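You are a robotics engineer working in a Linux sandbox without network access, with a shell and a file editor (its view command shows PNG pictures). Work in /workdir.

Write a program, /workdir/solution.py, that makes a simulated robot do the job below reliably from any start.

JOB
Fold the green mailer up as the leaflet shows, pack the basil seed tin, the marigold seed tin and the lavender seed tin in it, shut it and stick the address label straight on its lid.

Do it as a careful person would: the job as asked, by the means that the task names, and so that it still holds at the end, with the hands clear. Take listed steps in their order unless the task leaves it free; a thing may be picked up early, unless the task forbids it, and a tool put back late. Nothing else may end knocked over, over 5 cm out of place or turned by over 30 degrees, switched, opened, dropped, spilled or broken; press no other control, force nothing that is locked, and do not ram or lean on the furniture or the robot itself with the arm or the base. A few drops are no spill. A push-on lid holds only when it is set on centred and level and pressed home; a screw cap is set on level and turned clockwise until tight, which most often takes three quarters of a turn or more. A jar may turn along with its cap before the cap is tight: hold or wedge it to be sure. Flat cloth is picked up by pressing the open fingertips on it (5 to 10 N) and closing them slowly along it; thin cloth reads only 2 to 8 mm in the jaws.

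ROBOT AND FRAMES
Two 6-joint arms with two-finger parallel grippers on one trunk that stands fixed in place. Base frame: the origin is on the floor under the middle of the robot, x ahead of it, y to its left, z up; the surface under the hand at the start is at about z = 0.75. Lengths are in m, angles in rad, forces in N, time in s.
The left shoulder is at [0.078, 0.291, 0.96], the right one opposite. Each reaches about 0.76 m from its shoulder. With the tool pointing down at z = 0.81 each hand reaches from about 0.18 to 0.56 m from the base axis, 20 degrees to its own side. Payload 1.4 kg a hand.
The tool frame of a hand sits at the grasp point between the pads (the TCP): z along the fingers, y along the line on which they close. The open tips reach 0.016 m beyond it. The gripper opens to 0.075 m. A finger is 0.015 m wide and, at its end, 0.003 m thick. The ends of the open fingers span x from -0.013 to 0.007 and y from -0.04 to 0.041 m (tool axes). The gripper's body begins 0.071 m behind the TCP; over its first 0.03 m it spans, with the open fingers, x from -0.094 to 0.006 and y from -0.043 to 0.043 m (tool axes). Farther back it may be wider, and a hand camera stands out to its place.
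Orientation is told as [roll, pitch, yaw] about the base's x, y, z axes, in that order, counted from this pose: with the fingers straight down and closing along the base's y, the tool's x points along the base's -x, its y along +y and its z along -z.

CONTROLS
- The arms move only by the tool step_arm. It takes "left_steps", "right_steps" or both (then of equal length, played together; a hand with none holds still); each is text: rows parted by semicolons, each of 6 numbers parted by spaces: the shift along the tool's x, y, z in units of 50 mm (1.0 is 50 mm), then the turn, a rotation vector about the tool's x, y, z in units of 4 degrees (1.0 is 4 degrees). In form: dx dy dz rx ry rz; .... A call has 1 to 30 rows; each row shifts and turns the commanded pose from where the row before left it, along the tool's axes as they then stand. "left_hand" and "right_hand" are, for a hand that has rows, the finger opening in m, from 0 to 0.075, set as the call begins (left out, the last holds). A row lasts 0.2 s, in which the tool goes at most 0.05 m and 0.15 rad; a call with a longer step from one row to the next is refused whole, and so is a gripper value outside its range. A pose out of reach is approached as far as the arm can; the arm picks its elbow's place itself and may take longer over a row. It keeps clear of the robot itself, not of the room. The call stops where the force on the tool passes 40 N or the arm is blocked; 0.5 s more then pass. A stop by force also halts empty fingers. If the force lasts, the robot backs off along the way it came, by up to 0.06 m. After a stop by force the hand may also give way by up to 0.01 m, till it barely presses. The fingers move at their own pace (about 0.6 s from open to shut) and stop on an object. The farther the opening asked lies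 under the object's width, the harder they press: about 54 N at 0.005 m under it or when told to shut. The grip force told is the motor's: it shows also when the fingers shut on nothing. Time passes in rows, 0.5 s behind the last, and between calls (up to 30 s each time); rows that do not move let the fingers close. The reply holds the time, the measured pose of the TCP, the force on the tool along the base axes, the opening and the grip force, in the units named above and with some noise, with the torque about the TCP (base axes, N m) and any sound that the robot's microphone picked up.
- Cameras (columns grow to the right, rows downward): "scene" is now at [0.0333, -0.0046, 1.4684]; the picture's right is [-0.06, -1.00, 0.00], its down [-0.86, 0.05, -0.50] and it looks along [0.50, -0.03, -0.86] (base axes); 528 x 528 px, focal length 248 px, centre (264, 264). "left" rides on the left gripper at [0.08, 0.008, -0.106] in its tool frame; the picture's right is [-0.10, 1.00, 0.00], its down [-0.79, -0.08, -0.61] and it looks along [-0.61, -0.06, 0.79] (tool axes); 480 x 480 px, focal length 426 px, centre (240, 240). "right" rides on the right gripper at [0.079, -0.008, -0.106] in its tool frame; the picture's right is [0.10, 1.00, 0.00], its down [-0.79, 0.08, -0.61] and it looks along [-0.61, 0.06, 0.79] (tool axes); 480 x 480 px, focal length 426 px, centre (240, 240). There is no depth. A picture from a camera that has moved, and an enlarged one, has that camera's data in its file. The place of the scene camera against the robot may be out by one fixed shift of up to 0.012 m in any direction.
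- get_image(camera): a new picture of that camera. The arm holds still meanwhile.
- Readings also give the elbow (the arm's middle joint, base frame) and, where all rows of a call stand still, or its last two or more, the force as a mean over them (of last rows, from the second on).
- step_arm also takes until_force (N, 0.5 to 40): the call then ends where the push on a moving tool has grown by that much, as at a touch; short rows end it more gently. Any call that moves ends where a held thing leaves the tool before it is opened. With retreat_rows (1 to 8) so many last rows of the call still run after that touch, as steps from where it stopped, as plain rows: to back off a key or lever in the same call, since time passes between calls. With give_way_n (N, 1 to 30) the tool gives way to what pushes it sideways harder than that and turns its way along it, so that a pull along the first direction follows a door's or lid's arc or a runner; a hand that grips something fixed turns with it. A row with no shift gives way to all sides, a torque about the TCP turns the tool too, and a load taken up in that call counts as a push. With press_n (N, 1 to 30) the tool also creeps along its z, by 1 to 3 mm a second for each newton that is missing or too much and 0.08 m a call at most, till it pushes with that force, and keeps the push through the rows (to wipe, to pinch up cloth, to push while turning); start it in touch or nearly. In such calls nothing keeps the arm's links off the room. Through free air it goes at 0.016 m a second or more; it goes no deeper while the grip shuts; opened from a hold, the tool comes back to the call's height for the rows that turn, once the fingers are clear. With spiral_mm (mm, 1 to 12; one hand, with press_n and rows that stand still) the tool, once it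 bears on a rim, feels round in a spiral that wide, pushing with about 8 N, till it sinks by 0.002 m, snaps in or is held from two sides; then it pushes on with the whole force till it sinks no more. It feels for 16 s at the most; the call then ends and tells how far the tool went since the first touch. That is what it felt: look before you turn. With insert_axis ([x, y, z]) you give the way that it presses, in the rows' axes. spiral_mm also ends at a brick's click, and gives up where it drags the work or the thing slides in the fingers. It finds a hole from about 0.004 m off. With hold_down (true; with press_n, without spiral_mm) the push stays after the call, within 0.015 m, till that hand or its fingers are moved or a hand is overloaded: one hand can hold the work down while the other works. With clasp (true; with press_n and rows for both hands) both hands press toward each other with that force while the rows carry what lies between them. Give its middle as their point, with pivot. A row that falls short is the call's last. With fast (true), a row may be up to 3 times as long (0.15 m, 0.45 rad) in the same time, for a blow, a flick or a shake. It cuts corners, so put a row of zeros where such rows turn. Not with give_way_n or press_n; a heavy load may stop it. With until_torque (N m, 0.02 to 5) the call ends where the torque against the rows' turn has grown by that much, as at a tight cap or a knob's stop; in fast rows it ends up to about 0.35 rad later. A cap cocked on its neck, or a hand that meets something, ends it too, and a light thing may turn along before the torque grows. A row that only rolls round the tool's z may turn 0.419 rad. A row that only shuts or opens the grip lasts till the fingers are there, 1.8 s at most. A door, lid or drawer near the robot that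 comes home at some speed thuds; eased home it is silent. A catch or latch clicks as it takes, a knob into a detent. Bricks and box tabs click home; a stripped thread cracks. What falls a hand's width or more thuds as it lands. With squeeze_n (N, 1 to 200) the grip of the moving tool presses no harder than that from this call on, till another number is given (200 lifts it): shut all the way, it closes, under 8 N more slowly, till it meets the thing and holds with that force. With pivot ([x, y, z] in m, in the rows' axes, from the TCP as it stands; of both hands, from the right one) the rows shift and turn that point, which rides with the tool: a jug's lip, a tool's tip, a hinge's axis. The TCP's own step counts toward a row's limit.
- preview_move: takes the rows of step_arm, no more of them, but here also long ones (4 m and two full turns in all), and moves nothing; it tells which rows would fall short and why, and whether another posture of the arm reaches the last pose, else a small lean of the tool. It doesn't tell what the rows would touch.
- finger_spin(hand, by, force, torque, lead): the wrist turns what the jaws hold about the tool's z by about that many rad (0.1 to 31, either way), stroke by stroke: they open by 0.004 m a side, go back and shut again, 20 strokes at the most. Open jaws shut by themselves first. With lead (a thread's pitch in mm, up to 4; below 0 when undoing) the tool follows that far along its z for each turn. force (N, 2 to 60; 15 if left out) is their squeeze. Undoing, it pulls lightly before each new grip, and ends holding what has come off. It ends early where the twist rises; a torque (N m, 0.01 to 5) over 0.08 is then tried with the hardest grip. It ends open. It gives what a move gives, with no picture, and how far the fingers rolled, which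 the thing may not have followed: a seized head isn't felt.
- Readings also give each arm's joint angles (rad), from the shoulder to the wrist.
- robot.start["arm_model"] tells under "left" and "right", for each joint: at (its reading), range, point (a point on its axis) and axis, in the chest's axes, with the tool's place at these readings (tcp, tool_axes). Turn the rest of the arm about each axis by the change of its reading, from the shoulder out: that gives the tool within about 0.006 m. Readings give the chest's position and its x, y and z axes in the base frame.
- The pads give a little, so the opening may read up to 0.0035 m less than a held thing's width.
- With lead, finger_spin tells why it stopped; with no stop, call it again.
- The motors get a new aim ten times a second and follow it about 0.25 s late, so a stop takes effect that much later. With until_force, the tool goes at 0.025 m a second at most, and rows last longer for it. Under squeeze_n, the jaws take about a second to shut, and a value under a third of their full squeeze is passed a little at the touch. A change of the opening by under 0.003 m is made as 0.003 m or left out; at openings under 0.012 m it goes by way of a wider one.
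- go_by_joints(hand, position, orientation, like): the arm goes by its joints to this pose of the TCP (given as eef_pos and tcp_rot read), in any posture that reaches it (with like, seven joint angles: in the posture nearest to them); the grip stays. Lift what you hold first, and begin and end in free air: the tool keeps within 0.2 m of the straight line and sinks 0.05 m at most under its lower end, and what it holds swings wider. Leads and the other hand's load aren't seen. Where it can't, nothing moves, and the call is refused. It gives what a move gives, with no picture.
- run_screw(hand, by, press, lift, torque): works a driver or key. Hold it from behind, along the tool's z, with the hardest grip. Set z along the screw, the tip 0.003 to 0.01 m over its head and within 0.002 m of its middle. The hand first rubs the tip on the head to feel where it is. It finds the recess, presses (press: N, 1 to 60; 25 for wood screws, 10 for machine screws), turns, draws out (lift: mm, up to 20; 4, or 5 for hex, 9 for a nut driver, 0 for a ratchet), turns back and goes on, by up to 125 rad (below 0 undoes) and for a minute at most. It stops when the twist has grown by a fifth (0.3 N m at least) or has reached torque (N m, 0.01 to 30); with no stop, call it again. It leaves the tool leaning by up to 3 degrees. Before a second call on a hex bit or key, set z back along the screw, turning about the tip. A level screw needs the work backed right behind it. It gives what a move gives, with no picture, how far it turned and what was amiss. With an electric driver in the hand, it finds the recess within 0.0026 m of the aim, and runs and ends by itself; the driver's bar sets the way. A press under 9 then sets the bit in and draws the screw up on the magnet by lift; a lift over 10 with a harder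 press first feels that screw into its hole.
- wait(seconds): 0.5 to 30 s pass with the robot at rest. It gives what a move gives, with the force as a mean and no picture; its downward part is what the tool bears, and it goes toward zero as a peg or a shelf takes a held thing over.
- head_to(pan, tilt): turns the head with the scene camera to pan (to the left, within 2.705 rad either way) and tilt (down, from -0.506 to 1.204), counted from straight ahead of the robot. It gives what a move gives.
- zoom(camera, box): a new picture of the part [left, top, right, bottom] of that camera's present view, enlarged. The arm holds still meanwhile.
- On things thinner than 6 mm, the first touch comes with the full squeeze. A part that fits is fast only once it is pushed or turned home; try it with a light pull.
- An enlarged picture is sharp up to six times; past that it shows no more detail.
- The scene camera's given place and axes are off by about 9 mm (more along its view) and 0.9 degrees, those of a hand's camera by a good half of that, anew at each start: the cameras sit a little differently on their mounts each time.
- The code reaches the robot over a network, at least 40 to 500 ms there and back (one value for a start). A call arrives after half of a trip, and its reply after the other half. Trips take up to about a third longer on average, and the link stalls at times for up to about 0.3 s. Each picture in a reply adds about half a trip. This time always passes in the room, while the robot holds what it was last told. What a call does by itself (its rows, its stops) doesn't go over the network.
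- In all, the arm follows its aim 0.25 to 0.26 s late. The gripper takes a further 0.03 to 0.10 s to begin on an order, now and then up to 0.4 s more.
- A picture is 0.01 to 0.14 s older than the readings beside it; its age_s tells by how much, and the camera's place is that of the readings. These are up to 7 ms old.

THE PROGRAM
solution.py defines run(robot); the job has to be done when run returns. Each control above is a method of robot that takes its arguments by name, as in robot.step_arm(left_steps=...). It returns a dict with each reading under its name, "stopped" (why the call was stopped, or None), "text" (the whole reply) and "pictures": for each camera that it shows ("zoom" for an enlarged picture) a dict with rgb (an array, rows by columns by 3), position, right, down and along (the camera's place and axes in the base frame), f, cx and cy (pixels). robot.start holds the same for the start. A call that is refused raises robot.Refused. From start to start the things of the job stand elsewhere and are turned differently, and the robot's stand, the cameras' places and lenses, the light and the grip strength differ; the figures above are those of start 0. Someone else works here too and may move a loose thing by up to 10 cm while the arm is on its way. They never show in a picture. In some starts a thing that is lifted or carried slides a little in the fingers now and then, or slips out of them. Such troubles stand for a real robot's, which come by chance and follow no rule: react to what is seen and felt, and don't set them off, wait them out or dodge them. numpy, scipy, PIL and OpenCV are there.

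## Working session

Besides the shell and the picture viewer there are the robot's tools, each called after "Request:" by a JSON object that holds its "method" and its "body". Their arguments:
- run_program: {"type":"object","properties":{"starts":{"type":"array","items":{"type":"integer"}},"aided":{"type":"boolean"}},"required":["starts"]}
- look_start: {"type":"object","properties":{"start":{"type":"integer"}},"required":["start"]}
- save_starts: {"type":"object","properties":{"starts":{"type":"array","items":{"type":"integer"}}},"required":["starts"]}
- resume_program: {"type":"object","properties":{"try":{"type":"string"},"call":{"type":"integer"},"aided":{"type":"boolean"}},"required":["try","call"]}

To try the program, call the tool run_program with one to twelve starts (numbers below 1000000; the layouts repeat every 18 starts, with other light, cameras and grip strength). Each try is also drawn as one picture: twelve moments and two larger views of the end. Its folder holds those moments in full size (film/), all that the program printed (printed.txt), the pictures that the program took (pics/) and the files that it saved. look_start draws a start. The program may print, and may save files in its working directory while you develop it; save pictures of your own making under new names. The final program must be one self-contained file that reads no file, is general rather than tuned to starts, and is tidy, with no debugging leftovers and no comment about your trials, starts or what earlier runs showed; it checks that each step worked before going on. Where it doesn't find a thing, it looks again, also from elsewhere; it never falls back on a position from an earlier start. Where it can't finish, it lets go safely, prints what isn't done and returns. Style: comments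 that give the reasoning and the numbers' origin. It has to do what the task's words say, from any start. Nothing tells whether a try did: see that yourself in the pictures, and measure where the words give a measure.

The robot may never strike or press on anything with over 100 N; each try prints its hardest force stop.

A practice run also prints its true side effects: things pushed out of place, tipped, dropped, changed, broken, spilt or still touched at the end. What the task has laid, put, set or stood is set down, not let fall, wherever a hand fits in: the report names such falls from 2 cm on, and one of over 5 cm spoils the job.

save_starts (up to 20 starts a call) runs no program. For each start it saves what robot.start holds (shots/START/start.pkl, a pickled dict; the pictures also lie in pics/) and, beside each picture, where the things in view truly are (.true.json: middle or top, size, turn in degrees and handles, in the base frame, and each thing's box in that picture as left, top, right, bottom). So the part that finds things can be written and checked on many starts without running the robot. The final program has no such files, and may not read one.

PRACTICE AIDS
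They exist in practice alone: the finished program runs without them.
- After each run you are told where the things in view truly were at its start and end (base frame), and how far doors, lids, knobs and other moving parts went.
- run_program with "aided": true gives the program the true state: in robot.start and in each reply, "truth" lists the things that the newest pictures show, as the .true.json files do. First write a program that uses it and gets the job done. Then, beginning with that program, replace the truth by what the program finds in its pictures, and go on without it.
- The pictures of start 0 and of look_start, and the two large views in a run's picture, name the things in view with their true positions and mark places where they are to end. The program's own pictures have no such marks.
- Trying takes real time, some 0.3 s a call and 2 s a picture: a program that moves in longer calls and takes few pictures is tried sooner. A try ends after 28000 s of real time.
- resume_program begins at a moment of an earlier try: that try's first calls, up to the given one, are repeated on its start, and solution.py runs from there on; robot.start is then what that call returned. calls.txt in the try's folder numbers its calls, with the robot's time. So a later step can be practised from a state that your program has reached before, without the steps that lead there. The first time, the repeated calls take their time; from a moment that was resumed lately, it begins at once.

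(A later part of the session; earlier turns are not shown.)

```bash
cd /workdir; cat src/d_moves.py
```

```text
# ---------------------------------------------------------------- the hands' poses, in the box frame

PARKED = np.array([-.8, -.2, 1.95, 1.15, 1.57, 0])  # joints: drawn back and swung out of the scene camera's view


def lean(right, back):
    """Direction from the fingertips to the wrist of a hand that leans by so many degrees."""
    return unit([np.tan(np.radians(right)), np.tan(np.radians(back)), 1])


def back_off(distance):
    return shift(0, 0, -distance)


def touching(point, back, camera, finger=None, width=0):
    """Pose that has at point the camera-side corner of the fingertip which lies toward finger."""
    axes = hand_pose((0, 0, 0), back, camera)
    across = 0 if finger is None else np.sign(axes[:3, 1] @ finger) * width / 2
    return shift(*(point - apply(axes, (6, across, 0)))) @ axes


def along(keys, parts):
    keys = np.array(keys, float)
    return [a + (b - a) * f for a, b in zip(keys, keys[1:]) for f in np.linspace(0, 1, parts + 1)[1:]]


def floor_hold(side, x=30, y=0, back=0):
    """Fingertips on the floor; the hand leans out over its own side wall to leave room for the other."""
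    return touching(np.array([side * x, y, 2]), lean(side * 36, back), side * X)


def drag_grips(shut):
    """Shut fingers of both hands on the flat blank or on the shut lid, far enough apart to turn it."""
    spots = [(58, 0, 51), (55, 25, 51), (55, -25, 51)] if shut else [(55, 0, 2), (110, -30, 2), (110, 30, 2), (165, 0, 2), (55, 150, 2)]
    holds = {side: [touching(np.array([side * x, y, z]), lean(side * out, -back), unit([side, -toward, 0]))
                    for x, y, z in spots for out, back, toward in ((25, 0, 0), (10, 20, 1), (25, 20, 1))] for side in (RIGHT, LEFT)}
    return [{RIGHT: (right, 0), LEFT: (left, 0)} for right in holds[RIGHT] for left in holds[LEFT]
            if apart(placed(hand_balls(0), right), placed(hand_balls(0), left)) > 25]


def wall_grips(angle):
    """Pinches on the front wall, beside its thumb notch."""
    wall = panel_poses({"front": angle})["front"]
    return [{side: (wall @ hand_pose((x, -FLOOR_Y - 25, MID), (sin(out), -cos(out), 0), camera * X), 30)}
            for side in (RIGHT, LEFT) for camera in (1, -1) for x in (-35, 35) for out in (-15 * camera, 15 * camera, 35 * camera)]


class Edge:
    """The free edge of a flat flap. A fingertip is too blunt to get under it. So one finger presses on
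    the card behind the crease, the other squeezes against the edge and lifts it by friction as the
    hand tilts; the crease keeps enough of that bend for a fingertip."""
    opening = 40

    def __init__(self, point, outward, span, camera, camera_lean):
        self.point, self.outward, self.span, self.camera = np.array(point, float), outward, span, camera
        self.upright = Z + camera * np.tan(np.radians(camera_lean))

    def pry(self, tilt):
        # Turned by 4 degrees so that the fingertip's lowest corner meets the edge first.
        heel = self.point - self.span * self.outward + 2 * Z
        flat = touching(heel, self.upright, self.camera, -self.outward, self.span + 6)
        return turn(cross(self.outward, Z), tilt, heel) @ turn(cross(self.outward, self.camera), 4, heel) @ flat

    def lift(self, inward, z, slope=30):
        back = self.upright + self.outward * np.tan(np.radians(slope))
        return touching(self.point - inward * self.outward + z * Z, back, self.camera, self.outward, self.opening)


FRONT_EDGE = Edge((-72, -103, 0), -Y, 62, -X, 28)
HOLD_FOR_FRONT = floor_hold(RIGHT, 48, 20)
# The back wall is folded with the lid pointing to the right: the robot is then toward +x.
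TUCK_EDGE = Edge((0, 253.3, 0), Y, 62, X, 10)
HOLD_FOR_BACK = touching(np.array([0, -13, 2]), lean(12, -13), X)


def side_edge(side):
    return Edge((side * 188.5, -22, 0), side * X, 46, -Y, 14)


def front_arc(angle):
    radius = np.interp(angle, [10, 60], [45, 38])
    return FRONT_EDGE.lift(WALL - radius * cos(angle), 1 + radius * sin(angle))


def lid_grasp(back, lid, x=-15, y=TUCK_Y - 11):
    """The jaws reach over the tuck onto the lid and hold both as one flat piece."""
    return panel_poses({"back": back, "lid": lid})["lid"] @ hand_pose((x, y, MID), (sin(9), cos(9), 0), X)


def ear_push(side, wall, angle, wall_angle):
    """Shut fingers on the outside of an ear of the "front" or "back" wall. A push high up would tip the
    wall inward and jam the ear on the card below it, so the tips begin low and rise. Later they sink
    again, and their drag keeps the wall from being pushed outward."""
    out, end = np.interp(angle, [20, 80], [41, 34]), -1 if wall == "front" else 1
    ear = panel_poses({wall: wall_angle, (wall + " ear", side): angle})[wall + " ear", side]
    x, y, _ = apply(ear, (side * (EAR_X + out), end * (FLOOR_Y + 14), -5))
    at = x, y, np.interp(angle, [0, 55, 150], [11, 25, 15])
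    if wall == "front":
        return hand_pose(at, lean(side * 42, np.interp(angle, [10, 150], [-18, 7])), side * X)
    # Held sideways, the hand clears the lid's wing.
    return hand_pose(at, lean(side * np.interp(angle, [40, 120], [42, 28]), np.interp(angle, [10, 150], [4, -33])), -Y)


def ear_grasp(side, wall, wall_angle):
    """Pinch from above on an ear that is folded in."""
    _, crease, axis, _ = PANELS[wall]
    end = np.sign(crease[1])
    return turn(axis, wall_angle - 90, crease) @ hand_pose((side * EAR_X, end * (FLOOR_Y - 27), 28), lean(0, -12 - 8 * end), -Y)


def inner_wall(side, outer, roll):
    """roll is the angle of the inner wall against the outer one; the narrow top takes little of it."""
    return panel_poses({("outer", side): outer, ("top", side): roll / 8, ("inner", side): roll * 7 / 8})["inner", side]


def on_inner_wall(side, outer, roll, depth):
    return apply(inner_wall(side, outer, roll), (side * (188.5 - depth), -12, 0))


def rim_push(side, roll, overlap, off=0):
    """Shut, upright fingers with the inner wall's rim on their back, so much above the tip. Pushed
    edgewise like this, the inner wall rises and the outer wall stays flat."""
    return touching(on_inner_wall(side, 0, roll, 0) + (side * (3.5 + off), 0, -overlap), lean(0, -14), -Y)


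def face_push(side, roll):
    return touching(on_inner_wall(side, 0, roll, 19), lean(side * 25, -14), -Y, -side * X, 6)


def inner_grasp(side, outer, roll):
    return inner_wall(side, outer, roll) @ hand_pose((side * 166.5, -6, MID), (side * cos(14), -sin(14), 0), -Y)


def straddle(side, outer, height, slope, width):
    """The outer finger's tip on the outer wall, height from its crease; the other finger is over the box."""
    at = apply(turn(-side * Y, outer, (side * FLOOR_X, 0, MID)), (side * (FLOOR_X + height), -12, 0))
    return touching(at, lean(side * slope, -14), -Y, side * X, width)


def ridge_press(side, swing, height, width=58):
    """The inner finger keeps the rolled wall shut with its straight edge, while the open hand swings
    round it by so many degrees until the other finger stands over the wall's ridge."""
    back = lean(side * np.interp(swing, [0, 80], [0, -4]), np.interp(swing, [0, 60], [-14, -28]))
    return touching(np.array([side * 80.5, -18, height]), back, (side * sin(swing), -cos(swing), 0), (-side, -1, 0), width)


def ridge_hold(side, y=0):
    """The sloping side of the shut fingers lies on a finished side wall, the hand well outside the box."""
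    return hand_pose((side * 87, y, 52), lean(side * 34, 0), (-side * cos(35), -sin(35), 0)) @ shift(13, 0, 9)


def lid_poses(opened, tuck=0):
    """The panels with the tray finished and the lid opened by so many degrees; 90 is upright."""
    return panel_poses({"back": 90, "lid": 90 - opened, "tuck": tuck})


def tuck_grasp(side, out, opened=90, tuck=0):
    """Pinch over the tuck's rim; the hand leans out to its own side by so many degrees."""
    return lid_poses(opened, tuck)["tuck"] @ hand_pose((side * (out - 10), TUCK_Y + 19, MID), (side * sin(out), cos(out), 0), side * X)


def over_tuck(side, out, opened, tuck):
    """The open jaws stand upright over the tuck's rim, the back finger the nearer to it."""
    rim, upright = (apply(lid_poses(*angles)["tuck"], TUCK_EDGE.point) for angles in ((opened, tuck), (90, 0)))
    return shift(*(rim - upright + (opened - 90) * np.array([0, -.3, .1]))) @ tuck_grasp(side, out)


def wing_push(side, angle):
    """Shut fingers on the outside of a wing of the upright lid."""
    wing = panel_poses({"back": 90, ("wing", side): angle})["wing", side]
    at = apply(wing, (side * (WING_X + np.interp(angle, [20, 80], [26, 29])), LID_Y + 60, -5))
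    return hand_pose(at, lean(side * 52, np.interp(angle, [0, 150], [8, -35])), side * X)


def lid_push(side, opened, width, forward):
    """The back finger is on the lid's outside, 27 from the tuck's crease, or hooks that crease while
    the lid leans back. The hand leans forward by so many degrees."""
    lid = lid_poses(opened)["lid"]
    at = apply(lid, (side * 10, TUCK_Y - 27, 0)) if opened < 90 else apply(lid, (side * 10, TUCK_Y, 0)) - np.interp(opened, [90, 130], [27, 20]) * Z
    return touching(at, lean(side * 22, -forward), side * X, Y, width)


def wedge(opened, tuck):
    """The arguments of lid_push that put the front fingertip on the tuck, as far from the crease."""
    return opened, 54 * cos(tuck / 2) + 2, tuck / 2 - opened


def tin_grasp(foot, toward):
    """Pinch on a tin that stands at foot; the hand leans 25 degrees toward its camera's side."""
    return hand_pose(np.add(foot, 6 * Z), Z + np.tan(np.radians(25)) * np.array(toward), np.array(toward))


# The first tin goes to the back, the others in front of it on either side: 7 apart and clear of the wings.
TIN_PLACES = [tin_grasp((0, 20, 2), -Y), tin_grasp((43, -5, 2), -X), tin_grasp((-43, -5, 2), (-cos(20), -sin(20), 0))]


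# The leaflet has the label 20 right of the lid's middle, its long side from front to back.
LABEL_HALF = np.array([30, 47.5, 0])
LABEL_AT = np.array([20, FLOOR_Y - (TUCK_Y - LID_Y) / 2, 51])


def label_pinch(tip, ahead, pitch, camera, swing):
    """The jaws on the end of a label that runs toward ahead. They slope by pitch and are swung in their
    own plane; camera is 1 to have the camera on the left."""
    return hand_pose(tip, Z * sin(pitch) - ahead * cos(pitch), camera * cross(Z, ahead)) @ turn(Y, swing)


def label_lay(slope, grip, free=80):
    """The label's far end is on the lid, and its free length rises to the jaws at this slope."""
    return label_pinch(LABEL_AT + (0, LABEL_HALF[1] - free * cos(slope), free * sin(slope)), Y, *grip)


def lid_touch(side, x, y, out=25, back=0):
    return touching(LABEL_AT + (x, y, 0), lean(side * out, back), side * X)
```

```bash
cd /workdir; cat src/e_job.py
```

```text
# ---------------------------------------------------------------- the job

class Worker(Body):
    """Moves in the box frame. frame and angles are the mailer as it was last seen."""

    def blocks(self):
        return self.room + mailer_blocks(self.frame, self.angles)

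    def go(self, side, goal, width=None):
        self.travel(side, self.frame @ goal, self.blocks(), width)

    def to(self, side, *goals, **options):
        self.move({side: [self.frame @ goal for goal in goals]}, **options)

    def force_to(self, side, goals, limit, **options):
        self.follow({side: [self.frame @ goal for goal in goals]}, limit, **options)

    def at(self, side):
        return inverse(self.frame) @ self.hands[side].wanted

    def reach(self, side, goal):
        """Along the fingers to a pose close to something: the last of the way slowly."""
        self.to(side, goal @ back_off(12))
        self.settle(side, rounds=2)
        self.to(side, goal, step=4, keep=True)

    def lift_off(self, side, height=70):
        self.press(side, 0 * Z, rows=3)
        self.to(side, shift(0, 0, height) @ self.at(side))

    def let_go_floor(self, side):
        self.press(side, 0 * Z, rows=3)
        self.to(side, shift(0, 0, 15) @ self.at(side) @ back_off(65))

    def park(self, *sides):
        for side in sides:
            self.travel(side, PARKED, self.blocks())

    def set_down(self, side, goal, width, force, above=65):
        """Puts the fingertips on the card and presses."""
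        self.go(side, shift(0, 0, above) @ goal, width)
        self.to(side, shift(0, 0, 7) @ goal)
        self.settle(side)
        self.to(side, goal, step=4, keep=True)
        self.press(side, -force * Z)

    def place_for(self, needs):
        """Brings the mailer to where both arms can do the next step."""
        for _ in range(6):
            placer = Placer({side: hand.arm for side, hand in self.hands.items()}, self.room[1:], self.edge)
            card, now = card_points(self.angles), place_of(self.frame)
            goal, rating = placer.best(now, needs, card)
            print('place', now.round(), '%.2f' % placer.rate(now, needs, card), goal.round(), '%.2f' % rating)  #D
            if placer.rate(now, needs, card) > np.clip(.6 * rating, .15, .6):
                return
            shut = self.angles["lid"] > 70
            grips = wall_grips(self.angles["front"]) if self.angles["front"] > 60 and not shut else drag_grips(shut)
            way, grip = placer.way(now, goal, grips, card)
            (self.carry if len(grip) == 1 else self.drag)(box_frame(*way.T), grip)
            self.look()
        raise Trouble("the mailer could not be brought within reach")

    def slide(self, frames, grip):
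        self.follow({side: [frame @ tip for frame in frames[1:]] for side, (tip, _) in grip.items()}, 6, step=12, rows=5, free=Z)
        for side in grip:
            self.settle(side, 6, within=2, free=Z)
        self.frame = frames[-1]
        log(self, 'slid', *grip)  #D

    def drag(self, frames, grip):
        for side, (tip, width) in grip.items():
            self.set_down(side, tip, width, 5, above=40)
        self.slide(frames, grip)
        for side in grip:
            self.lift_off(side, 40)
        self.park(*grip)

    def carry(self, frames, grip):
        (side, (tip, width)), = grip.items()
        self.go(side, tip @ back_off(50), width)
        self.to(side, tip)
        self.settle(side)
        self.grip(side, 0)
        log(self, 'pinched', side)  #D
        # Lifted a little, the blank slides on its far end and nothing digs in.
        self.slide(frames, {side: (shift(0, 0, 4) @ tip, 0)})
        self.to(side, tip, keep=True)
        self.grip(side, width)
        self.to(side, tip @ back_off(50))
        self.park(side)

    def pry(self, side, edge, tilt=28):
        """The finger with the greater load stays put, and that has to be the heel. If the jaws close
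        too far, the way the hand was drawn tells which finger slid and so how to lean it next time."""
        hand, first = self.hands[side], 0
        for _ in range(4):
            self.set_down(side, edge.pry(first), edge.span + 6, 25, above=30)
            before = hand.tip[:3, 3]
            self.grip(side, 0, squeeze=9)
            drawn = (hand.tip[:3, 3] - before) @ self.frame[:3, :3] @ edge.outward
            log(self, 'squeezed %.1f' % drawn, side)  #D
            if hand.width > edge.span - 12:
                self.to(side, *[edge.pry(first + a) for a in (1, 2, 3, 4, 5, 6, 8, tilt)], step=4, keep=True)
                self.call("wait", seconds=3)
            log(self, 'pried', side)  #D
            caught = hand.width > edge.span - 16
            self.grip(side, edge.span + 12)
            self.lift_off(side, 25)
            log(self, 'pry rest', side)  #D
            if caught:
                return
            first += 2 if drawn > 2 else -2
        raise Trouble("the edge of a flap could not be pried up")

    def get_under(self, side, edge, slope=30):
        """Feels for the table beside the pried edge, then slides a fingertip just above it under the edge."""
        self.to(side, edge.lift(-9, 25, slope), widths={side: edge.opening})
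        self.to(side, edge.lift(-9, 6, slope))
        self.settle(side)
        self.to(side, edge.lift(-9, -2, slope), step=4, keep=True)
        z = float(np.clip(-self.hands[side].lag[2], -1, 6))
        log(self, 'touch z=%.1f' % z, side)  #D
        self.to(side, edge.lift(-9, z, slope), keep=True)
        self.force_to(side, [edge.lift(4, z, slope)], 4, step=4, free=Z)
        self.settle(side, free=Z)
        log(self, 'under', side)  #D


class Job(Worker):
    def fold_front(self):
        edge = FRONT_EDGE
        poses = (edge.pry(28), 62), (edge.pry(0), 68), (edge.lift(-9, 0), 40), (front_arc(90), 40), (front_arc(145), 40)
        self.place_for([{RIGHT: (HOLD_FOR_FRONT, 20), LEFT: worker} for worker in poses])
        self.set_down(RIGHT, HOLD_FOR_FRONT, 20, 20)
        self.pry(LEFT, edge)
        self.get_under(LEFT, edge)
        self.force_to(LEFT, [front_arc(a) for a in np.linspace(10, 142, 27)], 12)
        self.settle(LEFT, 12)
        snap(self, 'set', LEFT, RIGHT)  #D
        self.call("wait", seconds=10)
        self.to(LEFT, *[front_arc(a) for a in range(130, 69, -10)])
        self.to(LEFT, shift(0, -10, 50) @ self.at(LEFT))
        self.lift_off(RIGHT)
        self.park(LEFT, RIGHT)
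        self.look()

    def fold_back(self):
        edge = TUCK_EDGE
        poses = (edge.pry(28), 62), (edge.pry(0), 68), (edge.lift(-9, 0, 35), 40), (lid_grasp(30, 22), 40), (lid_grasp(150, -82), 2)
        self.place_for([{LEFT: (HOLD_FOR_BACK, 0), RIGHT: worker} for worker in poses])
        save(self, 'sb')  #D
        self.set_down(LEFT, HOLD_FOR_BACK, 0, 18)
        self.pry(RIGHT, edge)
        self.get_under(RIGHT, edge, 35)

        def lifted(back, deep, width=40):
            rim = apply(panel_poses({"back": back, "lid": .72 * back, "tuck": 9})["tuck"], edge.point)
            tip = edge.lift(edge.point[1] - rim[1], rim[2], 35)
            return tip @ shift(0, np.sign(tip[1, 1]) * (40 - width) / 2, deep)

        self.force_to(RIGHT, [lifted(a, 8) for a in (3, 8, 14, 20, 26)], 4, step=12, rows=3)
        snap(self, 'lifted', RIGHT, LEFT, at=(0, 120, 60))  #D
        self.to(RIGHT, lifted(26, 58), step=8)
        self.settle(RIGHT)
        snap(self, 'deep', RIGHT, at=(0, 120, 60))  #D
        self.to(RIGHT, lifted(26, 58, 10), widths={RIGHT: 12}, step=6)
        self.grip(RIGHT, 0)
        snap(self, 'pinched', RIGHT, at=(0, 120, 60))  #D
        # Pulled straight, back wall and lid tell how far from the floor's crease the jaws hold.
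        x = self.at(RIGHT)[0, 3]
        self.force_to(RIGHT, [lid_grasp(60, 0, x)], 6, step=10)
        self.press(RIGHT, self.frame[:3, :3] @ (0, 3, 5))
        held = inverse(self.frame) @ self.hands[RIGHT].tip
        y = FLOOR_Y + np.hypot(held[1, 3] - FLOOR_Y, held[2, 3] - MID)
        print('felt', x, y, (inverse(self.frame @ panel_poses(true_state(self.robot)[1])['lid']) @ self.hands[RIGHT].tip)[:3, 3].round(1))  #D
        self.press(RIGHT, 0 * Z, rows=2)

        def holding(*keys):
            return [lid_grasp(back, lid, x, y) for back, lid in along(keys, 6)]

        keys = [(60, 0), (110, -48), (152, -83)]
        self.force_to(RIGHT, holding(*keys), 12, step=10)
        self.settle(RIGHT, 12)
        log(self, 'set', RIGHT, LEFT)  #D
        self.call("wait", seconds=10)
        self.to(RIGHT, *holding(keys[-1], (86, -38)))
        log(self, 'back', RIGHT)  #D
        self.grip(RIGHT, 40)
        self.to(RIGHT, self.at(RIGHT) @ back_off(75))
        self.angles.update(back=86, lid=-38)
        self.lift_off(LEFT)
        self.park(RIGHT, LEFT)
        self.look()

    def fold_ear(self, side, wall):
        def sweep(first, last):
            return [ear_push(side, wall, a, self.angles[wall]) for a in np.linspace(first, last, 2 + int(abs(last - first) / 10))]

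        holder, poses = floor_hold(-side), sweep(min(self.angles[wall + " ear", side], 60) - 21, 155)
        self.place_for([{-side: (holder, 30), side: (tip, 0)} for tip in (poses[0] @ back_off(65), *poses[::6], poses[-1])])
        self.set_down(-side, holder, 30, 12)
        self.go(side, poses[0] @ back_off(65), 0)
        self.reach(side, poses[0])
        log(self, 'behind', side)  #D
        self.force_to(side, poses[1:], 6, rows=3)
        self.settle(side, 6)
        log(self, 'ear', side)  #D
        self.call("wait", seconds=10)
        self.to(side, *[shift(0, 0, 13 - tip[2, 3]) @ tip for tip in sweep(145, 65)])
        self.to(side, self.at(side) @ back_off(55))
        self.angles[wall + " ear", side] = 88
        self.lift_off(-side)
        self.park(side, -side)
        self.look()

    def stand_wall(self, side, wall):
        now = self.angles[wall]
        self.go(side, ear_grasp(side, wall, now) @ back_off(45), 36)
        self.reach(side, ear_grasp(side, wall, now))
        self.grip(side, 0)
        self.force_to(side, [ear_grasp(side, wall, a) for a in np.linspace(now, 94, 5)], 6)
        self.settle(side, 6)
        log(self, 'stood', side)  #D
        self.grip(side, 30)
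        self.to(side, self.at(side) @ back_off(45))
        self.angles[wall] = 88
        log(self, 'left', side)  #D

    def side_needs(self, side):
        edge, holder = side_edge(side), (floor_hold(-side, back=8), 30)
        poses = [(edge.pry(28), 52), (edge.pry(0), 52), (rim_push(side, 9, 6, 9), 0), (inner_grasp(side, 60, 45), 0),
                 (straddle(side, 10, 44, 36, 74), 74), (straddle(side, 90, 18, 0, 7), 7)]
        return ([{-side: holder, side: worker} for worker in poses] +
                [{-side: (self.far_hold(-side), 0), side: (ridge_press(side, swing, 30), 58)} for swing in (0, 82)])

    def far_hold(self, side):
        return ridge_hold(side) if self.angles["outer", side] > 80 else floor_hold(side, 125)

    def crease_roll(self, side):
        self.pry(side, side_edge(side))
        beside = rim_push(side, 9, 6, 9)
        self.to(side, shift(0, 0, 25) @ beside, widths={side: 0})
        self.to(side, shift(0, 0, 6) @ beside)
        self.settle(side)
        self.to(side, shift(0, 0, -5) @ beside, step=4, keep=True)
        z = float(np.clip(-3 - self.hands[side].lag[2], -3, 3))
        log(self, 'touch z=%.1f' % z, side)  #D
        self.to(side, shift(0, 0, z) @ beside, keep=True)
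        self.force_to(side, [shift(0, 0, z) @ rim_push(side, 9, 6)], 4, step=4, free=Z)
        self.press(side, -4 * side * self.frame[:3, 0])
        self.force_to(side, [rim_push(side, roll, 6) for roll in range(15, 51, 7)], 8)
        log(self, 'r50', side)  #D
        # From 60 degrees on the rim can slide up the finger, which is then safe from slipping over it.
        self.force_to(side, [rim_push(side, *key) for key in along([(50, 6), (62, 9), (80, 20)], 2)], 8, step=5)
        log(self, 'r78', side)  #D
        self.force_to(side, [face_push(side, roll) for roll in (105, 116, 127, 138, 149, 160)], 8, rows=3, pushes={side: 0 * Z})
        log(self, 'r160', side)  #D
        self.call("wait", seconds=10)
        self.to(side, *[face_push(side, roll) for roll in range(145, 69, -15)])
        self.to(side, self.at(side) @ back_off(45))
        self.angles["inner", side] = 87
        log(self, 'released', side)  #D

    def lift_outer_wall(self, side):
        self.go(side, inner_grasp(side, 0, 86) @ back_off(45), 36)
        self.reach(side, inner_grasp(side, 0, 86))
        self.grip(side, 0)
        self.force_to(side, [inner_grasp(side, *key) for key in along([(0, 86), (60, 45)], 7)], 6, rows=3)
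        log(self, 'lifted', side)  #D
        self.call("wait", seconds=6)
        self.to(side, *[inner_grasp(side, *key) for key in along([(60, 45), (28, 78)], 4)])
        self.grip(side, 30)
        self.to(side, self.at(side) @ back_off(40))
        self.angles.update({("outer", side): 32, ("inner", side): 78})
        log(self, 'let go', side)  #D

    def close_side(self, side):
        first = shift(side * 8, 0, 0) @ straddle(side, 18, 40, 36, 74)
        self.go(side, first @ back_off(60), 74)
        self.reach(side, first)
        self.force_to(side, [straddle(side, outer, 37, 36, 74) for outer in range(20, 91, 10)], 6, rows=3)
        log(self, 'upright', side)  #D
        for key in along([(37, 36, 74), (37, 36, 56), (35, 25, 42), (26, 16, 36), (24, 7, 24), (24, 0, 7)], 2):
            self.force_to(side, [straddle(side, 90, *key)], 8, step=4, rows=3, widths={side: key[2]})
        self.grip(side, 0)
        log(self, 'squeezed', side, -side)  #D
        self.angles.update({("outer", side): 90, ("top", side): 90, ("inner", side): 90})

    def press_home(self, side):
        self.press(side, -4 * Z)
        self.let_go_floor(-side)
        self.set_down(-side, self.far_hold(-side), 0, 10, above=40)
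        log(self, 'far hold', -side)  #D
        for width in (14, 28, 43, 58):
            self.force_to(side, [ridge_press(side, 0, 34, width)], 5, step=4, rows=4, widths={side: width}, pushes={side: 0 * Z})
        log(self, 'opened', side)  #D
        self.force_to(side, [ridge_press(side, swing, 35) for swing in (20, 40, 60, 82)], 5, rows=3)
        outward = 3 * side * self.frame[:3, 0]
        self.press(side, outward)
        snap(self, 'swung', side, at=(side * 90, 0, 30), half=120)  #D
        self.click_home(side)

    def click_home(self, side):
        outward = 3 * side * self.frame[:3, 0]
        self.clicks = 0
        self.to(side, ridge_press(side, 82, 26), step=3, keep=True)
        for force in (12, 20, 26, 32):
            if self.clicks < 2:
                self.press(side, outward - force * Z)
                log(self, 'f%d' % force, side)  #D
        self.lift_off(side, 50)
        self.lift_off(-side, 50)
        self.park(side, -side)
        self.look()

    def fold_side(self, side):
        needs = self.side_needs(side)
        self.place_for(needs)
        self.set_down(-side, *needs[0][-side], 18)
        self.crease_roll(side)
        for wall in ("front", "back"):
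            if self.angles[wall] < 84:
                self.stand_wall(side, wall)
        self.lift_outer_wall(side)
        self.close_side(side)
        save(self, 'sq')  #D
        self.press_home(side)

    @property
    def opened(self):
        return 180 - self.angles["back"] - self.angles["lid"]

    def lid_needs(self, side, out):
        first = over_tuck(side, out, self.opened, 0)
        return [{-side: (ridge_hold(-side, -22), 0), side: (tip, 60)} for tip in (first @ back_off(55), first, tuck_grasp(side, out))]

    def take_lid(self, side, out):
        """One hand holds the tray down, the other pulls the lid upright and pinches its tuck."""
        poses = [over_tuck(side, out, opened, self.angles["tuck"]) for opened in np.linspace(self.opened, 90, 5)]
        self.set_down(-side, ridge_hold(-side, -22), 0, 14, above=40)
        self.go(side, poses[0] @ back_off(55), 60)
        self.to(side, *poses, tuck_grasp(side, out))
        self.settle(side)
        self.grip(side, 0)
        snap(self, 'lid', side, -side, at=(0, 40, 100))  #D
        self.angles["lid"], self.angles["tuck"] = 90 - self.angles["back"], 0

    def fold_wing(self, side):
        def sweep(first, last):
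            return [wing_push(side, a) for a in np.linspace(first, last, 2 + int(abs(last - first) / 10))]

        poses = sweep(min(self.angles["wing", side], 60) - 28, 145)
        self.place_for(self.lid_needs(-side, 42) + [{-side: (tuck_grasp(-side, 42), 2), side: (tip, 0)} for tip in (poses[0] @ back_off(45), *poses[::6], poses[-1])])
        self.take_lid(-side, 42)
        self.press(-side, -7 * Z)
        self.lift_off(side, 25)
        self.go(side, poses[0] @ back_off(45))
        self.reach(side, poses[0])
        log(self, 'behind', side, -side)  #D
        self.force_to(side, poses[1:], 6, rows=3)
        self.settle(side, 6)
        snap(self, 'wing', side, -side, at=(0, 40, 100))  #D
        self.call("wait", seconds=10)
        self.to(side, *sweep(135, 60))
        self.to(side, self.at(side) @ back_off(45))
        self.angles["wing", side] = 88
        self.press(-side, 0 * Z, rows=3)
        self.grip(-side, 55)
        self.to(-side, self.at(-side) @ back_off(55))
        self.park(side, -side)
        self.look()

    def fold_tuck(self, side):
        keys = [(90, 0), (105, 40), (135, 85), (160, 122), (174, 144)]
        self.place_for(self.lid_needs(side, 20) + [{-side: (ridge_hold(-side, -22), 0), side: (tuck_grasp(side, 20, *key), 2)} for key in keys[2::2]])
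        self.take_lid(side, 20)
        self.force_to(side, [tuck_grasp(side, 20, *key) for key in along(keys, 3)], 6, step=10, rows=3)
        self.settle(side, 6)
        snap(self, 'tuck', side, -side, at=(0, 40, 100))  #D
        self.call("wait", seconds=10)
        self.to(side, *[tuck_grasp(side, 20, *key) for key in along([keys[-1], (135, 82)], 4)])
        self.grip(side, 35)
        self.to(side, self.at(side) @ back_off(50))
        self.angles.update(lid=-45, tuck=82)
        self.lift_off(-side, 40)
        self.park(side, -side)
        self.look()

    def pack_tin(self, foot, place):
        hand = self.hands[LEFT]
        toward = unit([*(hand.arm.foot - foot[:2]), 0])
        grasp = tin_grasp(foot, toward)
        self.travel(LEFT, shift(0, 0, 50) @ grasp, self.blocks(), 64)
        self.move({LEFT: shift(0, 0, 20) @ grasp})
        self.settle(LEFT)
        self.move({LEFT: grasp}, step=6, keep=True)
        self.grip(LEFT, 0, squeeze=25)
        log(self, 'tin', LEFT)  #D
        self.move({LEFT: shift(0, 0, 55) @ grasp})
        self.go(LEFT, shift(0, 0, 80) @ place)
        self.to(LEFT, shift(0, 0, 25) @ place)
        self.settle(LEFT)
        self.to(LEFT, shift(0, 0, -2) @ place, step=5, keep=True)
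        log(self, 'down', LEFT)  #D
        self.grip(LEFT, 50)
        self.to(LEFT, shift(0, 0, 75) @ place, keep=True)

    def shut_needs(self, side):
        first = shift(0, 12, 0) @ lid_push(side, self.opened, 72, 0)
        held = [first @ back_off(62), first, lid_push(side, 90, 72, 0), lid_push(side, 50, 72, -8), lid_push(side, *wedge(50, 126))]
        return ([{-side: (ridge_hold(-side, -30), 0), side: (tip, 60)} for tip in held] +
                [{side: (lid_push(side, *key), key[1])} for key in (wedge(19, 126), (0, 60, 0))])

    def shut(self, side):
        def through(*keys):
            for key in keys:
                self.force_to(side, [lid_push(side, *key)], 4, step=5, rows=6, widths={side: key[1]})
                log(self, str(np.round(key)), side)  #D
                if np.linalg.norm(self.hands[side].lag) > 14 or self.hands[side].width > key[1] + 7:
                    raise Trouble("the lid did not follow")

        self.place_for(self.shut_needs(side))
        self.set_down(-side, ridge_hold(-side, -30), 0, 14, above=40)
        poses = [lid_push(side, opened, 72, np.interp(opened, [54, 75], [-8, 0])) for opened in np.linspace(self.opened, 54, 10)]
        self.go(side, shift(0, 12, 0) @ poses[0] @ back_off(62), 72)
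        self.to(side, shift(0, 12, 0) @ poses[0], *poses)
        self.grip(side, 72, squeeze=10)
        through((53, 62, -10), (52, 52, -10), *[wedge(50, tuck) for tuck in (84, 100, 114, 126)])
        snap(self, 'wedge', side, -side, at=(0, 0, 70), half=130)  #D
        self.press(-side, 0 * Z, rows=3)
        self.to(-side, shift(0, 0, 8) @ self.at(-side), shift(0, 0, 8) @ self.at(-side) @ back_off(70))
        through(*[wedge(opened, 126) for opened in (42, 34, 26, 19)])
        snap(self, 'in', side, at=(0, 0, 70), half=130)  #D
        through(wedge(19, 104), (18, 42, 18), (15, 52, 6), (8, 60, 0), (0, 60, 0))
        self.clicks = 0
        for force in (10, 20, 28):
            if not self.clicks:
                self.press(side, -force * Z)
                log(self, 'f%d' % force, side)  #D
        self.grip(side, 60)
        self.lift_off(side, 50)
        self.angles.update(lid=90, tuck=90)
        self.park(side, -side)
        self.look()
```

```bash
cd /workdir; for f in dev/aid.py dev/x0.py dev/lab.py dev/y1.py dev/y2.py dev/plan.py dev/chk.py dev/lib.py dev/v1.py dev/off.py dev/mont.py; do echo "#### $f"; cat $f; done
```

```text
#### dev/aid.py


# ================= dev only: truth, snapshots, save/resume
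import pickle,os,time
np.set_printoptions(suppress=True,linewidth=200)
CAL3={1:([7.4,.1,11.9,14.3,28.7,-34.7],[0,.5,-4.8,16.5,-2.4,0]),-1:([-20.1,34.1,-45.8,78.8,-6.5,-24.6],[0,-1,1.6,16.2,7.1,0])}
TN={'front wall':'front','back wall':'back','lid':'lid','tuck flap':'tuck'}
for _s in(1,-1):
    for _a,_b in(('front ear','front ear'),('back ear','back ear'),('outer wall','outer'),('wall top','top'),('inner wall','inner'),('lid wing','wing')): TN[NAME[_s]+' '+_a]=(_b,_s)
def short(k): return k if isinstance(k,str) else 'RL'[k[1]<0]+''.join(w[0] for w in k[0].split())
class Count:
    def __init__(s,rb,n): s.rb=rb; s.n=n; s.start=rb.start; s.truth={}; s.last=rb.start; s.note(rb.start)
    def note(s,r):
        s.last=r if 't' in r else s.last
        new={t['name']:t for t in r.get('truth',[])}; s.truth.update(new)
        if 'green mailer' not in new and new.get('green mailer lid',{}).get('now',0)>80:
            l=new['green mailer lid']; s.truth['green mailer']=dict(name='green mailer',centre=[*l['centre'][:2],.751],yaw=np.degrees(np.arctan2(l['axis'][0],-l['axis'][1]))-90,tilt=0)
        for l in r.get('text','').split('\n'):
            if s.n and l.strip() and not l.startswith(('t:','left_','right_','chest','head pan','zoom','truth','left joints','right joints','stops so far')) and 'of its own' not in l and 'joints allow' not in l: print('   SAYS',s.n,l[:260])
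    def __getattr__(s,k):
        f=getattr(s.rb,k)
        def g(**kw):
            s.n+=1; r=f(**kw); s.note(r); return r
        return g
def dump(o):
    if isinstance(o,Count): return None
    if isinstance(o,dict): return {k:dump(v) for k,v in o.items()}
    if isinstance(o,list): return [dump(v) for v in o]
    if type(o).__name__ in globals() and hasattr(o,'__dict__'): return ('OBJ',type(o).__name__,dump(o.__dict__))
    return o
def undump(o,rb):
    if isinstance(o,dict): return {k:(rb if k=='robot' else undump(v,rb)) for k,v in o.items()}
    if isinstance(o,list): return [undump(v,rb) for v in o]
    if isinstance(o,tuple) and len(o)==3 and isinstance(o[0],str) and o[0]=='OBJ':
        c=globals()[o[1]]; x=c.__new__(c); x.__dict__.update(undump(o[2],rb)); return x
    return o
def save(job,name):
    pickle.dump((dump(job),job.robot.n,job.robot.truth),open(name+'.pkl','wb')); print('SAVED',name,'call',job.robot.n,'t=%.0f'%job.robot.last.get('t',0))
def load(robot,path):
    d,n,tr=pickle.load(open('/workdir/runs/'+path+'.pkl','rb')); rb=Count(robot,n); rb.truth={**tr,**rb.truth}; j=undump(d,rb); j.clicks=0
    for h in j.hands.values(): h.adrift=getattr(h,'adrift',False)
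    return j
def true_state(rb):
    m=rb.truth['green mailer']
    return box_frame(m['centre'][0]*1000,m['centre'][1]*1000,m['yaw']+90),{TN[n[13:]]:t['now'] for n,t in rb.truth.items() if 'now' in t and n[13:] in TN}
SHOTS=[]; LASTA={}
def shot(pic,tag):
    im=cv2.resize(pic['rgb'][...,::-1].copy(),(400,400),interpolation=cv2.INTER_AREA); cv2.putText(im,str(tag),(3,14),0,.5,(0,255,255),1); SHOTS.append(im)
    for p in range(0,len(SHOTS),12):
        S=SHOTS[p:p+12]; S=S+[S[0]*0]*(-len(S)%4)
        if p+12>=len(SHOTS): cv2.imwrite('m%d.png'%(p//12),np.vstack([np.hstack(S[i:i+4]) for i in range(0,len(S),4)]))
def log(job,tag,*sides):
    o='%s'%tag; Bi=inverse(job.frame); m=job.robot.truth['green mailer']
    for s in sides:
        h=job.hands[s]; o+=' %s p=%s lag=%s rot=%.0f F=%s w=%.1f'%(h.name[0].upper(),np.round(apply(Bi,h.tip[:3,3])).astype(int),np.round(Bi[:3,:3]@h.lag).astype(int),gap(h.tip,h.wanted)[1],np.round(Bi[:3,:3]@h.force).astype(int),h.width)
    print(o,'|',' '.join('%s=%.0f'%(short(k),v) for k,v in true_state(job.robot)[1].items() if abs(v-LASTA.get(k,0))>1.5 or (tag=='look' and abs(v)>1.5)),'| box',np.round(apply(Bi,np.array(m['centre'])*1000)).astype(int),'yaw %.0f tilt %s'%(m['yaw']+90,m['tilt'])); LASTA.update({k:v for k,v in true_state(job.robot)[1].items() if abs(v-LASTA.get(k,0))>1.5})
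def snap(job,tag,*sides,at=(0,20,40),half=170):
    c=job.scene; d=apply(job.frame,at)/1000-c['position']; z=d@c['along']; u=c['cx']+c['f']*d@c['right']/z; v=c['cy']+c['f']*d@c['down']/z; w=max(44,half/1000*c['f']/z)
    r=job.robot.zoom(camera='scene',box=[int(u-w),int(v-w),int(u+w),int(v+w)]); shot(r['pictures']['zoom'],tag); log(job,tag,*sides)
def handsnap(job,side,tag): shot(job.robot.get_image(camera=NAME[side])['pictures'][NAME[side]],tag)
#### dev/x0.py
def room_of(L):
    e=L['edge']; tx,ty=L['tray']; lx,ly=L['label']
    return [block((e+500,0,700),(1000,3000,100)),block((tx,ty,770),(176,176,42)),block((lx+24,ly,787),(145,120,76)),block((e+484,0,900),(140,1000,400)),block((-30,0,700),(90,90,1400)),block((50,0,825),(240,850,80))]
frame_of=place_of
def best_frame(j,needs,card,near,show=True):
    P=Placer({s:j.hands[s].arm for s in(1,-1)},j.room[1:],j.edge); p,j.score=P.best(place_of(near),needs,card)
    if show: print('   frame',np.round(p),'score %.2f'%j.score)
    return box_frame(*p)
def front_needs():
    e=FRONT_EDGE; H={RIGHT:(HOLD_FOR_FRONT,20)}
    return [{**H,LEFT:(T,w)} for T,w in((e.pry(26),62),(e.pry(0),68),(e.lift(-8,0),40),(front_arc(90),40),(front_arc(145),40))]
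def back_needs():
    e=TUCK_EDGE; H={LEFT:(HOLD_FOR_BACK,0)}
    return [{**H,RIGHT:(T,w)} for T,w in((e.pry(28),62),(e.pry(0),68),(e.lift(-8,0,35),40),(lid_grasp(30,22),40),(lid_grasp(150,-82),2))]
def ear_needs(s):
    H={-s:(floor_hold(-s),40)}
    return [{**H,s:(ear_push(s,e,a),0)} for e in(-1,1) for a in(-20,80,155)]
def side_needs(s):
    H={-s:(floor_hold(-s),40)}; e=side_edge(s)
    return [{**H,s:(T,w)} for T,w in((e.pry(26),62),(e.pry(0),68),(e.lift(-8,0),40),(e.lift(100,80),40),(roll_pose(s,135,62,60),60),(roll_pose(s,45,62,60),60),(roll_pose(s,78,12,10),10))]
class Exp(Job):
    def __init__(s,robot):
        Body.__init__(s,Count(robot,0)); s.scene={k:v for k,v in robot.start['pictures']['scene'].items() if k!='rgb'}
        for sd,h in s.hands.items(): h.arm.offset,h.arm.sag=[np.array(v)/1000 for v in CAL3[sd]]
        s.frame,s.angles=true_state(s.robot); s.edge=309
        s.room=room_of(dict(edge=309,tray=(514,238),label=(524,-420)))
    def look(s,tag='look',*sides,**kw):
        snap(s,tag,*sides,half=230,at=(0,50,40)); s.frame,s.angles=true_state(s.robot); s.angles={**{k:0 for k in PANELS},**s.angles}
#### dev/lab.py
def zoom_at(j,p,half,name,cam='scene',c=None):
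    c=c or j.scene; d=np.array(p)/1000-c['position']; z=d@c['along']; u=c['cx']+c['f']*d@c['right']/z; v=c['cy']+c['f']*d@c['down']/z; w=max(22,half/1000*c['f']/z)
    r=j.robot.zoom(camera=cam,box=[int(u-w),int(v-w),int(u+w),int(v+w)]); shot(r['pictures']['zoom'],name); return r['pictures']['zoom']
def label_pose(tip,pitch,az=0,cam=1):
    return hand_pose(tip,(-cos(pitch)*cos(az),-cos(pitch)*sin(az),sin(pitch)),cam*np.array([-sin(az),cos(az),0]))
def lablog(j,tag,s=RIGHT):
    handsnap(j,s,tag); h=j.hands[s]; t=j.robot.truth['address label']
    print(tag,'tip',h.tip[:3,3].round(),'lag',h.lag.round(),'F',h.force,'w',h.width,'| label',t['centre'],t['yaw'],t['tilt'],t['foot_top_z'],t['size'])
def labbox(j,tag,*sides):
    snap(j,tag,*sides,at=(0,0,60),half=110); t=j.robot.truth['address label']; F,_=true_state(j.robot)
    print('     label',(apply(inverse(F),np.array(t['centre'])*1000)).round(),'yaw',round(t['yaw']+90-place_of(F)[2]),'tilt',t['tilt'],t['foot_top_z'])
#### dev/y1.py
def run(robot):
    j=Job(Count(robot,0)); D={}
    blocks=[block((700,0,780),(1000,3000,200)),block((-30,0,700),(90,90,1400)),block((50,0,825),(240,850,80))]
    for s in(RIGHT,LEFT): j.travel(s,PARKED,blocks)
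    j.call('head_to',pan=-.08,tilt=1.05)
    r=j.robot.get_image(camera='scene'); j.scene=D['scene']=r['pictures']['scene']; T=dict(j.robot.truth)
    D['wide']=zoom_at(j,(420,-60,750),580,'wide')
    for n,key,h in(('mailer','green mailer',290),('tray','seed tin tray',130),('label','address label',110)):
        D[n]=zoom_at(j,np.array(T[key]['centre'])*1000,h,n)
    D['truth']=j.robot.truth; pickle.dump(D,open('data.pkl','wb'))
#### dev/y2.py
def run(robot):
    j=Exp(robot) if 'arm_model' in robot.start else None
    print({k:v for k,v in robot.start.items() if k.startswith('left') or k=='text'})
    j=load(robot,'043_start3/s2')
    for h in j.hands.values(): h.read(robot.start); h.start_anew()
    j.look('stop',LEFT,RIGHT); print(j.hands[LEFT].tip.round(2), j.hands[LEFT].q)
    snap(j,'near',at=(-150,-70,20),half=150); handsnap(j,LEFT,'L')
#### dev/plan.py
# offline: places of all steps in all layouts
exec(open('/workdir/dev/off.py').read())
class Got(Exception): pass
class Dry(Job):
    def __init__(s,k):
        f=FJ(k); s.__dict__.update(f.__dict__); s.angles={n:0 for n in PANELS}
    def place_for(s,needs):
        P=Placer(ARMS,s.room[1:],s.edge); card=card_points(s.angles); n=0
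        for _ in range(6):
            now=place_of(s.frame); goal,r=P.best(now,needs,card); r0=P.rate(now,needs,card)
            if r0>max(.6*r,.15): raise Got('%4.1f%s'%(r0,'*'*n))
            try: way,grip=P.way(now,goal,wall_grips(s.angles['front']) if s.angles['front']>60 else drag_grips(),card)
            except Trouble: raise Got('STUCK%.1f'%r)
            s.frame=box_frame(*way[-1]); n+=1
        raise Got('NO%.1f'%r)
STEPS=[('front',(),{'front':88}),('back',(),{'back':85,'lid':-42})]+[('ear',(s,w),{(w+' ear',s):88}) for s in(1,-1) for w in('front','back')]+[('side',(s,),{(k,s):90 for k in('outer','top','inner')}) for s in(1,-1)]+[('wing',(-1,),{('wing',-1):92,'lid':-13}),('wing',(1,),{('wing',1):92}),('tuck',(1,),{'tuck':82,'lid':-40})]
if __name__=='__main__':
    print('     '+''.join('%-9s'%(n[:3]+''.join('RL'[x<0] if not isinstance(x,str) else x[0] for x in a)) for n,a,_ in STEPS))
    for k in map(int,sys.argv[1:]):
        j=Dry(k); o='%2d   '%k
        for n,a,ang in STEPS:
            try: getattr(j,'fold_'+n)(*a)
            except Got as e: o+='%-9s'%e
            j.angles.update(ang)
        print(o,j.edge,flush=True)
#### dev/chk.py
# offline geometry checks (dev only)
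import sys,pickle,json; sys.path.insert(0,'/workdir/src')
from a_geo import *
_st=pickle.load(open('/workdir/shots/3/start.pkl','rb'))
ARMS={s:Arm(_st,s) for s in(1,-1)}
def boxv(x,y,z): return np.array([(a,b,c) for a in x for b in y for c in z],float)
def cyl(a,b,r,n=10):
    a,b=np.array(a,float),np.array(b,float); d=unit(b-a); u=unit(cross(d,[.3,.5,.8])); v=cross(d,u)
    t=np.arange(n)*2*np.pi/n; c=r*(np.outer(np.cos(t),u)+np.outer(np.sin(t),v)); return np.vstack([a+c,b+c])
HN=['f-0','f-1','f-2','f+0','f+1','f+2','rail','body','motor','stalk','cam','j5','j4','link','fore','upper']
def hand_parts(w,side):
    o=[]; sg=-side
    for s in(-1,1):
        def sec(z,x0,t): return [(x,s*(w/2+y),z) for x in(6,x0) for y in(0,t)]
        o+=[np.array(sec(0,-5.5,2)+sec(-28,-30,6.5)),np.array(sec(-28,-30,6.5)+sec(-54,-52,16.7)),np.array(sec(-54,-52,16.7)+sec(-66,-95,22)+sec(-78,-95,27))]
    b=max(45,w/2+32)
    return o+[boxv((-95,6),(-b,b),(-78,-92)),boxv((-95,6),(-45,45),(-92,-107)),cyl((-44,0,-107),(-44,0,-160),29),boxv((-20,80),(sg*8-6,sg*8+6),(-130,-142)),boxv((72,100),(sg*8-14,sg*8+14),(-118,-152))]
def arm_parts(side,q,w,arm=None):
    T,P,A=(arm or ARMS[side]).chain(q); T=T@TIP
    o=[apply(T,v) for v in hand_parts(w,side)]
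    c5=P[4]+A[4]*((P[5]-P[4])@A[4])
    o+=[cyl(c5-A[4]*30,c5+A[4]*70,32),cyl(P[3]-A[3]*36,P[3]+A[3]*36,34),cyl(P[3],P[4],30),cyl(P[2],P[3],38),cyl(P[1],P[2],38)]
    return dict(zip(HN,o))
def box_parts(B,ang):
    ps=panel_poses(ang); return {str(n):apply(B@ps[n],np.vstack([v[3]+Z,v[3]-Z])) for n,v in PANELS.items()}
def gjk(A,B):
    v=A.mean(0)-B.mean(0); lo=0
    for _ in range(80):
        w=A[np.argmin(A@v)]-B[np.argmax(B@v)]; n=np.linalg.norm(v)
        if n<.05: break
        lo=max(lo,w@v/n)
        if n-lo<.3: break
        d=w-v; v=v+d*np.clip(-v@d/(d@d),0,1)
    return lo
def dist(P1,P2,cut=50):
    best=(cut,None,None); b2={j:(b.min(0),b.max(0)) for j,b in P2.items()}
    for i,a in P1.items():
        lo,hi=a.min(0),a.max(0)
        for j,b in P2.items():
            if np.linalg.norm(np.maximum(0,np.maximum(lo-b2[j][1],b2[j][0]-hi)))>=best[0]: continue
            d=gjk(a,b)
            if d<best[0]: best=(round(float(d),1),i,j)
    return best
# layouts: mailer x,y,yaw ; tray x,y ; label x,y
LAY={}
TR={0:(450,290),2:(453,347),4:(394,141),5:(450,150),6:(510,335),8:(565,330),12:(495,195),14:(395,190),15:(395,190)}
LB={6:(524,-320),8:(574,-320)}
for s in range(18):
    d={}
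    for c in('scene','left','right'):
        for t in json.load(open(f'/workdir/shots/{s}/pics/000_{c}.true.json'))['things']: d[t['name']]=t
    m=d['green mailer']; g=lambda n:tuple(np.array(d[n]['centre'][:2])*1000)
    LAY[s]=dict(box=(*g('green mailer'),m['yaw']+90),tray=g('seed tin tray') if 'seed tin tray' in d else TR[s],label=g('address label') if 'address label' in d else LB[s])
    LAY[s]['edge']=LAY[s]['label'][0]-203
def env_parts(L):
    tx,ty=L['tray']; lx,ly=L['label']; e=L['edge']
    return dict(table=boxv((e,1200),(-1200,1200),(720,750)),tray=boxv((tx-88,tx+88),(ty-88,ty+88),(750,791)),feeder=boxv((lx-23,lx+95),(ly-60,ly+60),(750,825)),label=boxv((lx-48,lx),(ly-30,ly+30),(822,826)),
        leaflet=np.vstack([boxv((e+415,e+418),(ly+130,ly+570),(750,751)),boxv((e+500,e+503),(ly+130,ly+570),(1040,1041))]),pole=cyl((0,0,0),(0,0,1400),42))
def draw(groups,ctr,views=('top','front','right'),S=1.0,N=500,B=None):
    ims=[]; R=np.eye(3) if B is None else B[:3,:3]@turn(Z,90)[:3,:3]
    for v in views:
        M=np.array({'top':([0,-1,0],[-1,0,0],[0,0,1]),'front':([0,-1,0],[0,0,-1],[-1,0,0]),'right':([1,0,0],[0,0,-1],[0,-1,0])}[v],float)@R.T
        im=np.full((N,N,3),255,np.uint8); parts=[(p,c) for g,c in groups for p in g.values()]
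        for p,col in sorted(parts,key=lambda a:(a[0]@M[2]).mean()):
            uv=((p-ctr)@M[:2].T*S+N/2).astype(np.int32); hl=cv2.convexHull(uv); ov=im.copy(); cv2.fillPoly(ov,[hl],col); im=cv2.addWeighted(ov,.5,im,.5,0); cv2.polylines(im,[hl],True,(0,0,0))
        ims.append(im)
    return np.hstack(ims)
if __name__=='__main__':
    a=ARMS[1]; rng=np.random.default_rng(0); e=0
    for i in range(200):
        q=rng.uniform([-1,0,.6,-1,.5,-2],[1,1.2,2.5,1.4,2.6,2]); q2,room=a.closed_form(a.chain(q)[0]@TIP)
        if room>0: e=max(e,np.abs(q-q2).max())
    print(e,a.wrist,a.upper,a.fore,a.knuckle,a.foot,a.shoulder)
    import time; t=time.time(); [a.closed_form(a.tool) for i in range(1000)]; print(time.time()-t); T=a.tip(q*0+[0,.5,1.5,1,1.5,0]); t=time.time(); [a.solve(T) for i in range(100)]; print(time.time()-t)
    for s in LAY: print(s,{k:np.round(v).tolist() for k,v in LAY[s].items()})
#### dev/lib.py
import pickle,time,sys,glob,json
exec(''.join(open('/workdir/src/'+f).read() for f in('a_geo.py','b_motion.py','c_sight.py','c_things.py','d_moves.py')))
np.set_printoptions(precision=1,suppress=True,linewidth=200)
#### dev/v1.py
exec(open('/workdir/dev/lib.py').read()); VERBOSE=len(sys.argv)>1
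for s in range(18,24):
    D=pickle.load(open(f'/workdir/runs/073_start{s}/data.pkl','rb')); T=D['truth']; m=T['green mailer']; tr=box_frame(m['centre'][0]*1000,m['centre'][1]*1000,m['yaw']+90); c=lambda n:np.array(T[n]['centre'])*1000
    P=Picture(D['wide'],camera_pose(D['wide'])); F=find_mailer(P,{},range(-180,180,6))
    P=Picture(D['mailer'],camera_pose(D['mailer'])); F2,_=refine_mailer(P,F,{},[],(20,12,6,3)); cam,cov=fit_camera(P,F2,12); C=tr@cam
    W=Picture(D['wide'],C); t=time.time(); e=find_table_edge(W,tr); lf=find_leaflet(W,tr); tray=find_tray(W); lab,r=find_label(W,(450,-100),650,825)
    lab2,r2=find_label(Picture(D['label'],C),lab[:3,3],90,825); tins=find_tins(Picture(D['tray'],C),tray[:3,3],90,24)
    print(s,'edge',(e-c('address label')[0]+203).round(1),'leaf',lf-e,'tray',(tray[:3,3]-c('seed tin tray'))[:2],'lab',(lab[:3,3]-c('address label'))[:2],'%.3f'%r,(lab2[:3,3]-c('address label'))[:2],'%.3f %.1f'%(r2,np.degrees(lab2[1,0])),*[(v-c(k+' seed tin'))[:2] for k,v in tins.items() if k+' seed tin' in T],'%.1fs'%(time.time()-t))
#### dev/off.py
# offline helpers: library + layouts
import pickle,json,itertools
exec(''.join(open('/workdir/'+f).read() for f in('src/a_geo.py','src/b_motion.py','src/c_sight.py','src/c_things.py','src/d_moves.py','src/e_job.py','dev/x0.py')))
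import sys; sys.path.insert(0,'/workdir/dev')
from chk import LAY,arm_parts,box_parts,env_parts,dist,draw,hand_parts,HN
_st=pickle.load(open('/workdir/shots/3/start.pkl','rb'))
ARMS={s:Arm(_st,s) for s in(1,-1)}
np.set_printoptions(precision=2,suppress=True,linewidth=200)
class FJ:
    def __init__(s,k):
        L=LAY[k]; s.room=room_of(L); s.edge=L['edge']; s.frame=box_frame(*L['box']); s.hands={sd:type('H',(),dict(arm=ARMS[sd])) for sd in(1,-1)}
def survey(variants,card,lays=range(18),n=2000):
    for k in lays:
        j=FJ(k); o=[]
        for needs in variants:
            F=best_frame(j,needs,card,j.frame,show=False); o.append('%5.2f %-18s'%(j.score,np.round(frame_of(F)).astype(int)))
        print('%2d e=%d'%(k,j.edge),' | '.join(o),flush=True)
def hp(side,T,w): return {n:apply(T,v) for n,v in zip(HN,hand_parts(w,side))}
TABLE={'table':np.array([(x,y,z) for x in(-900,900) for y in(-900,900) for z in(-50,0)],float)}
def check(need,angles,skip=(),lift=np.eye(4)):
    B={k:v for k,v in box_parts(lift,angles).items() if not any(str(x)==k for x in skip)}; H={s:hp(s,*need[s]) for s in need}; o=''
    for s in H: o+=' %s: box %s low %.0f'%(NAME[s][0],dist(H[s],B),min(v[:,2].min() for k,v in H[s].items() if k[0]!='f'))
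    if len(H)==2: o+=' hands %s'%(dist(H[1],H[-1]),)
    print(o)
#### dev/mont.py
import sys,glob
from PIL import Image,ImageDraw
def mont(files,out,cols=3,size=None):
    ims=[Image.open(f).convert('RGB') for f in files]
    w=size or max(i.width for i in ims)
    W=Image.new('RGB',(w*min(cols,len(ims)),w*((len(ims)+cols-1)//cols)))
    for k,(i,f) in enumerate(zip(ims,files)):
        if size: i=i.resize((w,w),Image.LANCZOS)
        ImageDraw.Draw(i).text((3,3),f.split('/')[-1],fill=(255,255,0))
        W.paste(i,((k%cols)*w,(k//cols)*w))
    W.save(out)
if __name__=='__main__':
    a=sys.argv[1:]; cols=3;size=None
    if a[0].isdigit(): cols=int(a.pop(0))
    if a[0].isdigit(): size=int(a.pop(0))
    mont(a,'/workdir/view/a.png',cols,size)
```

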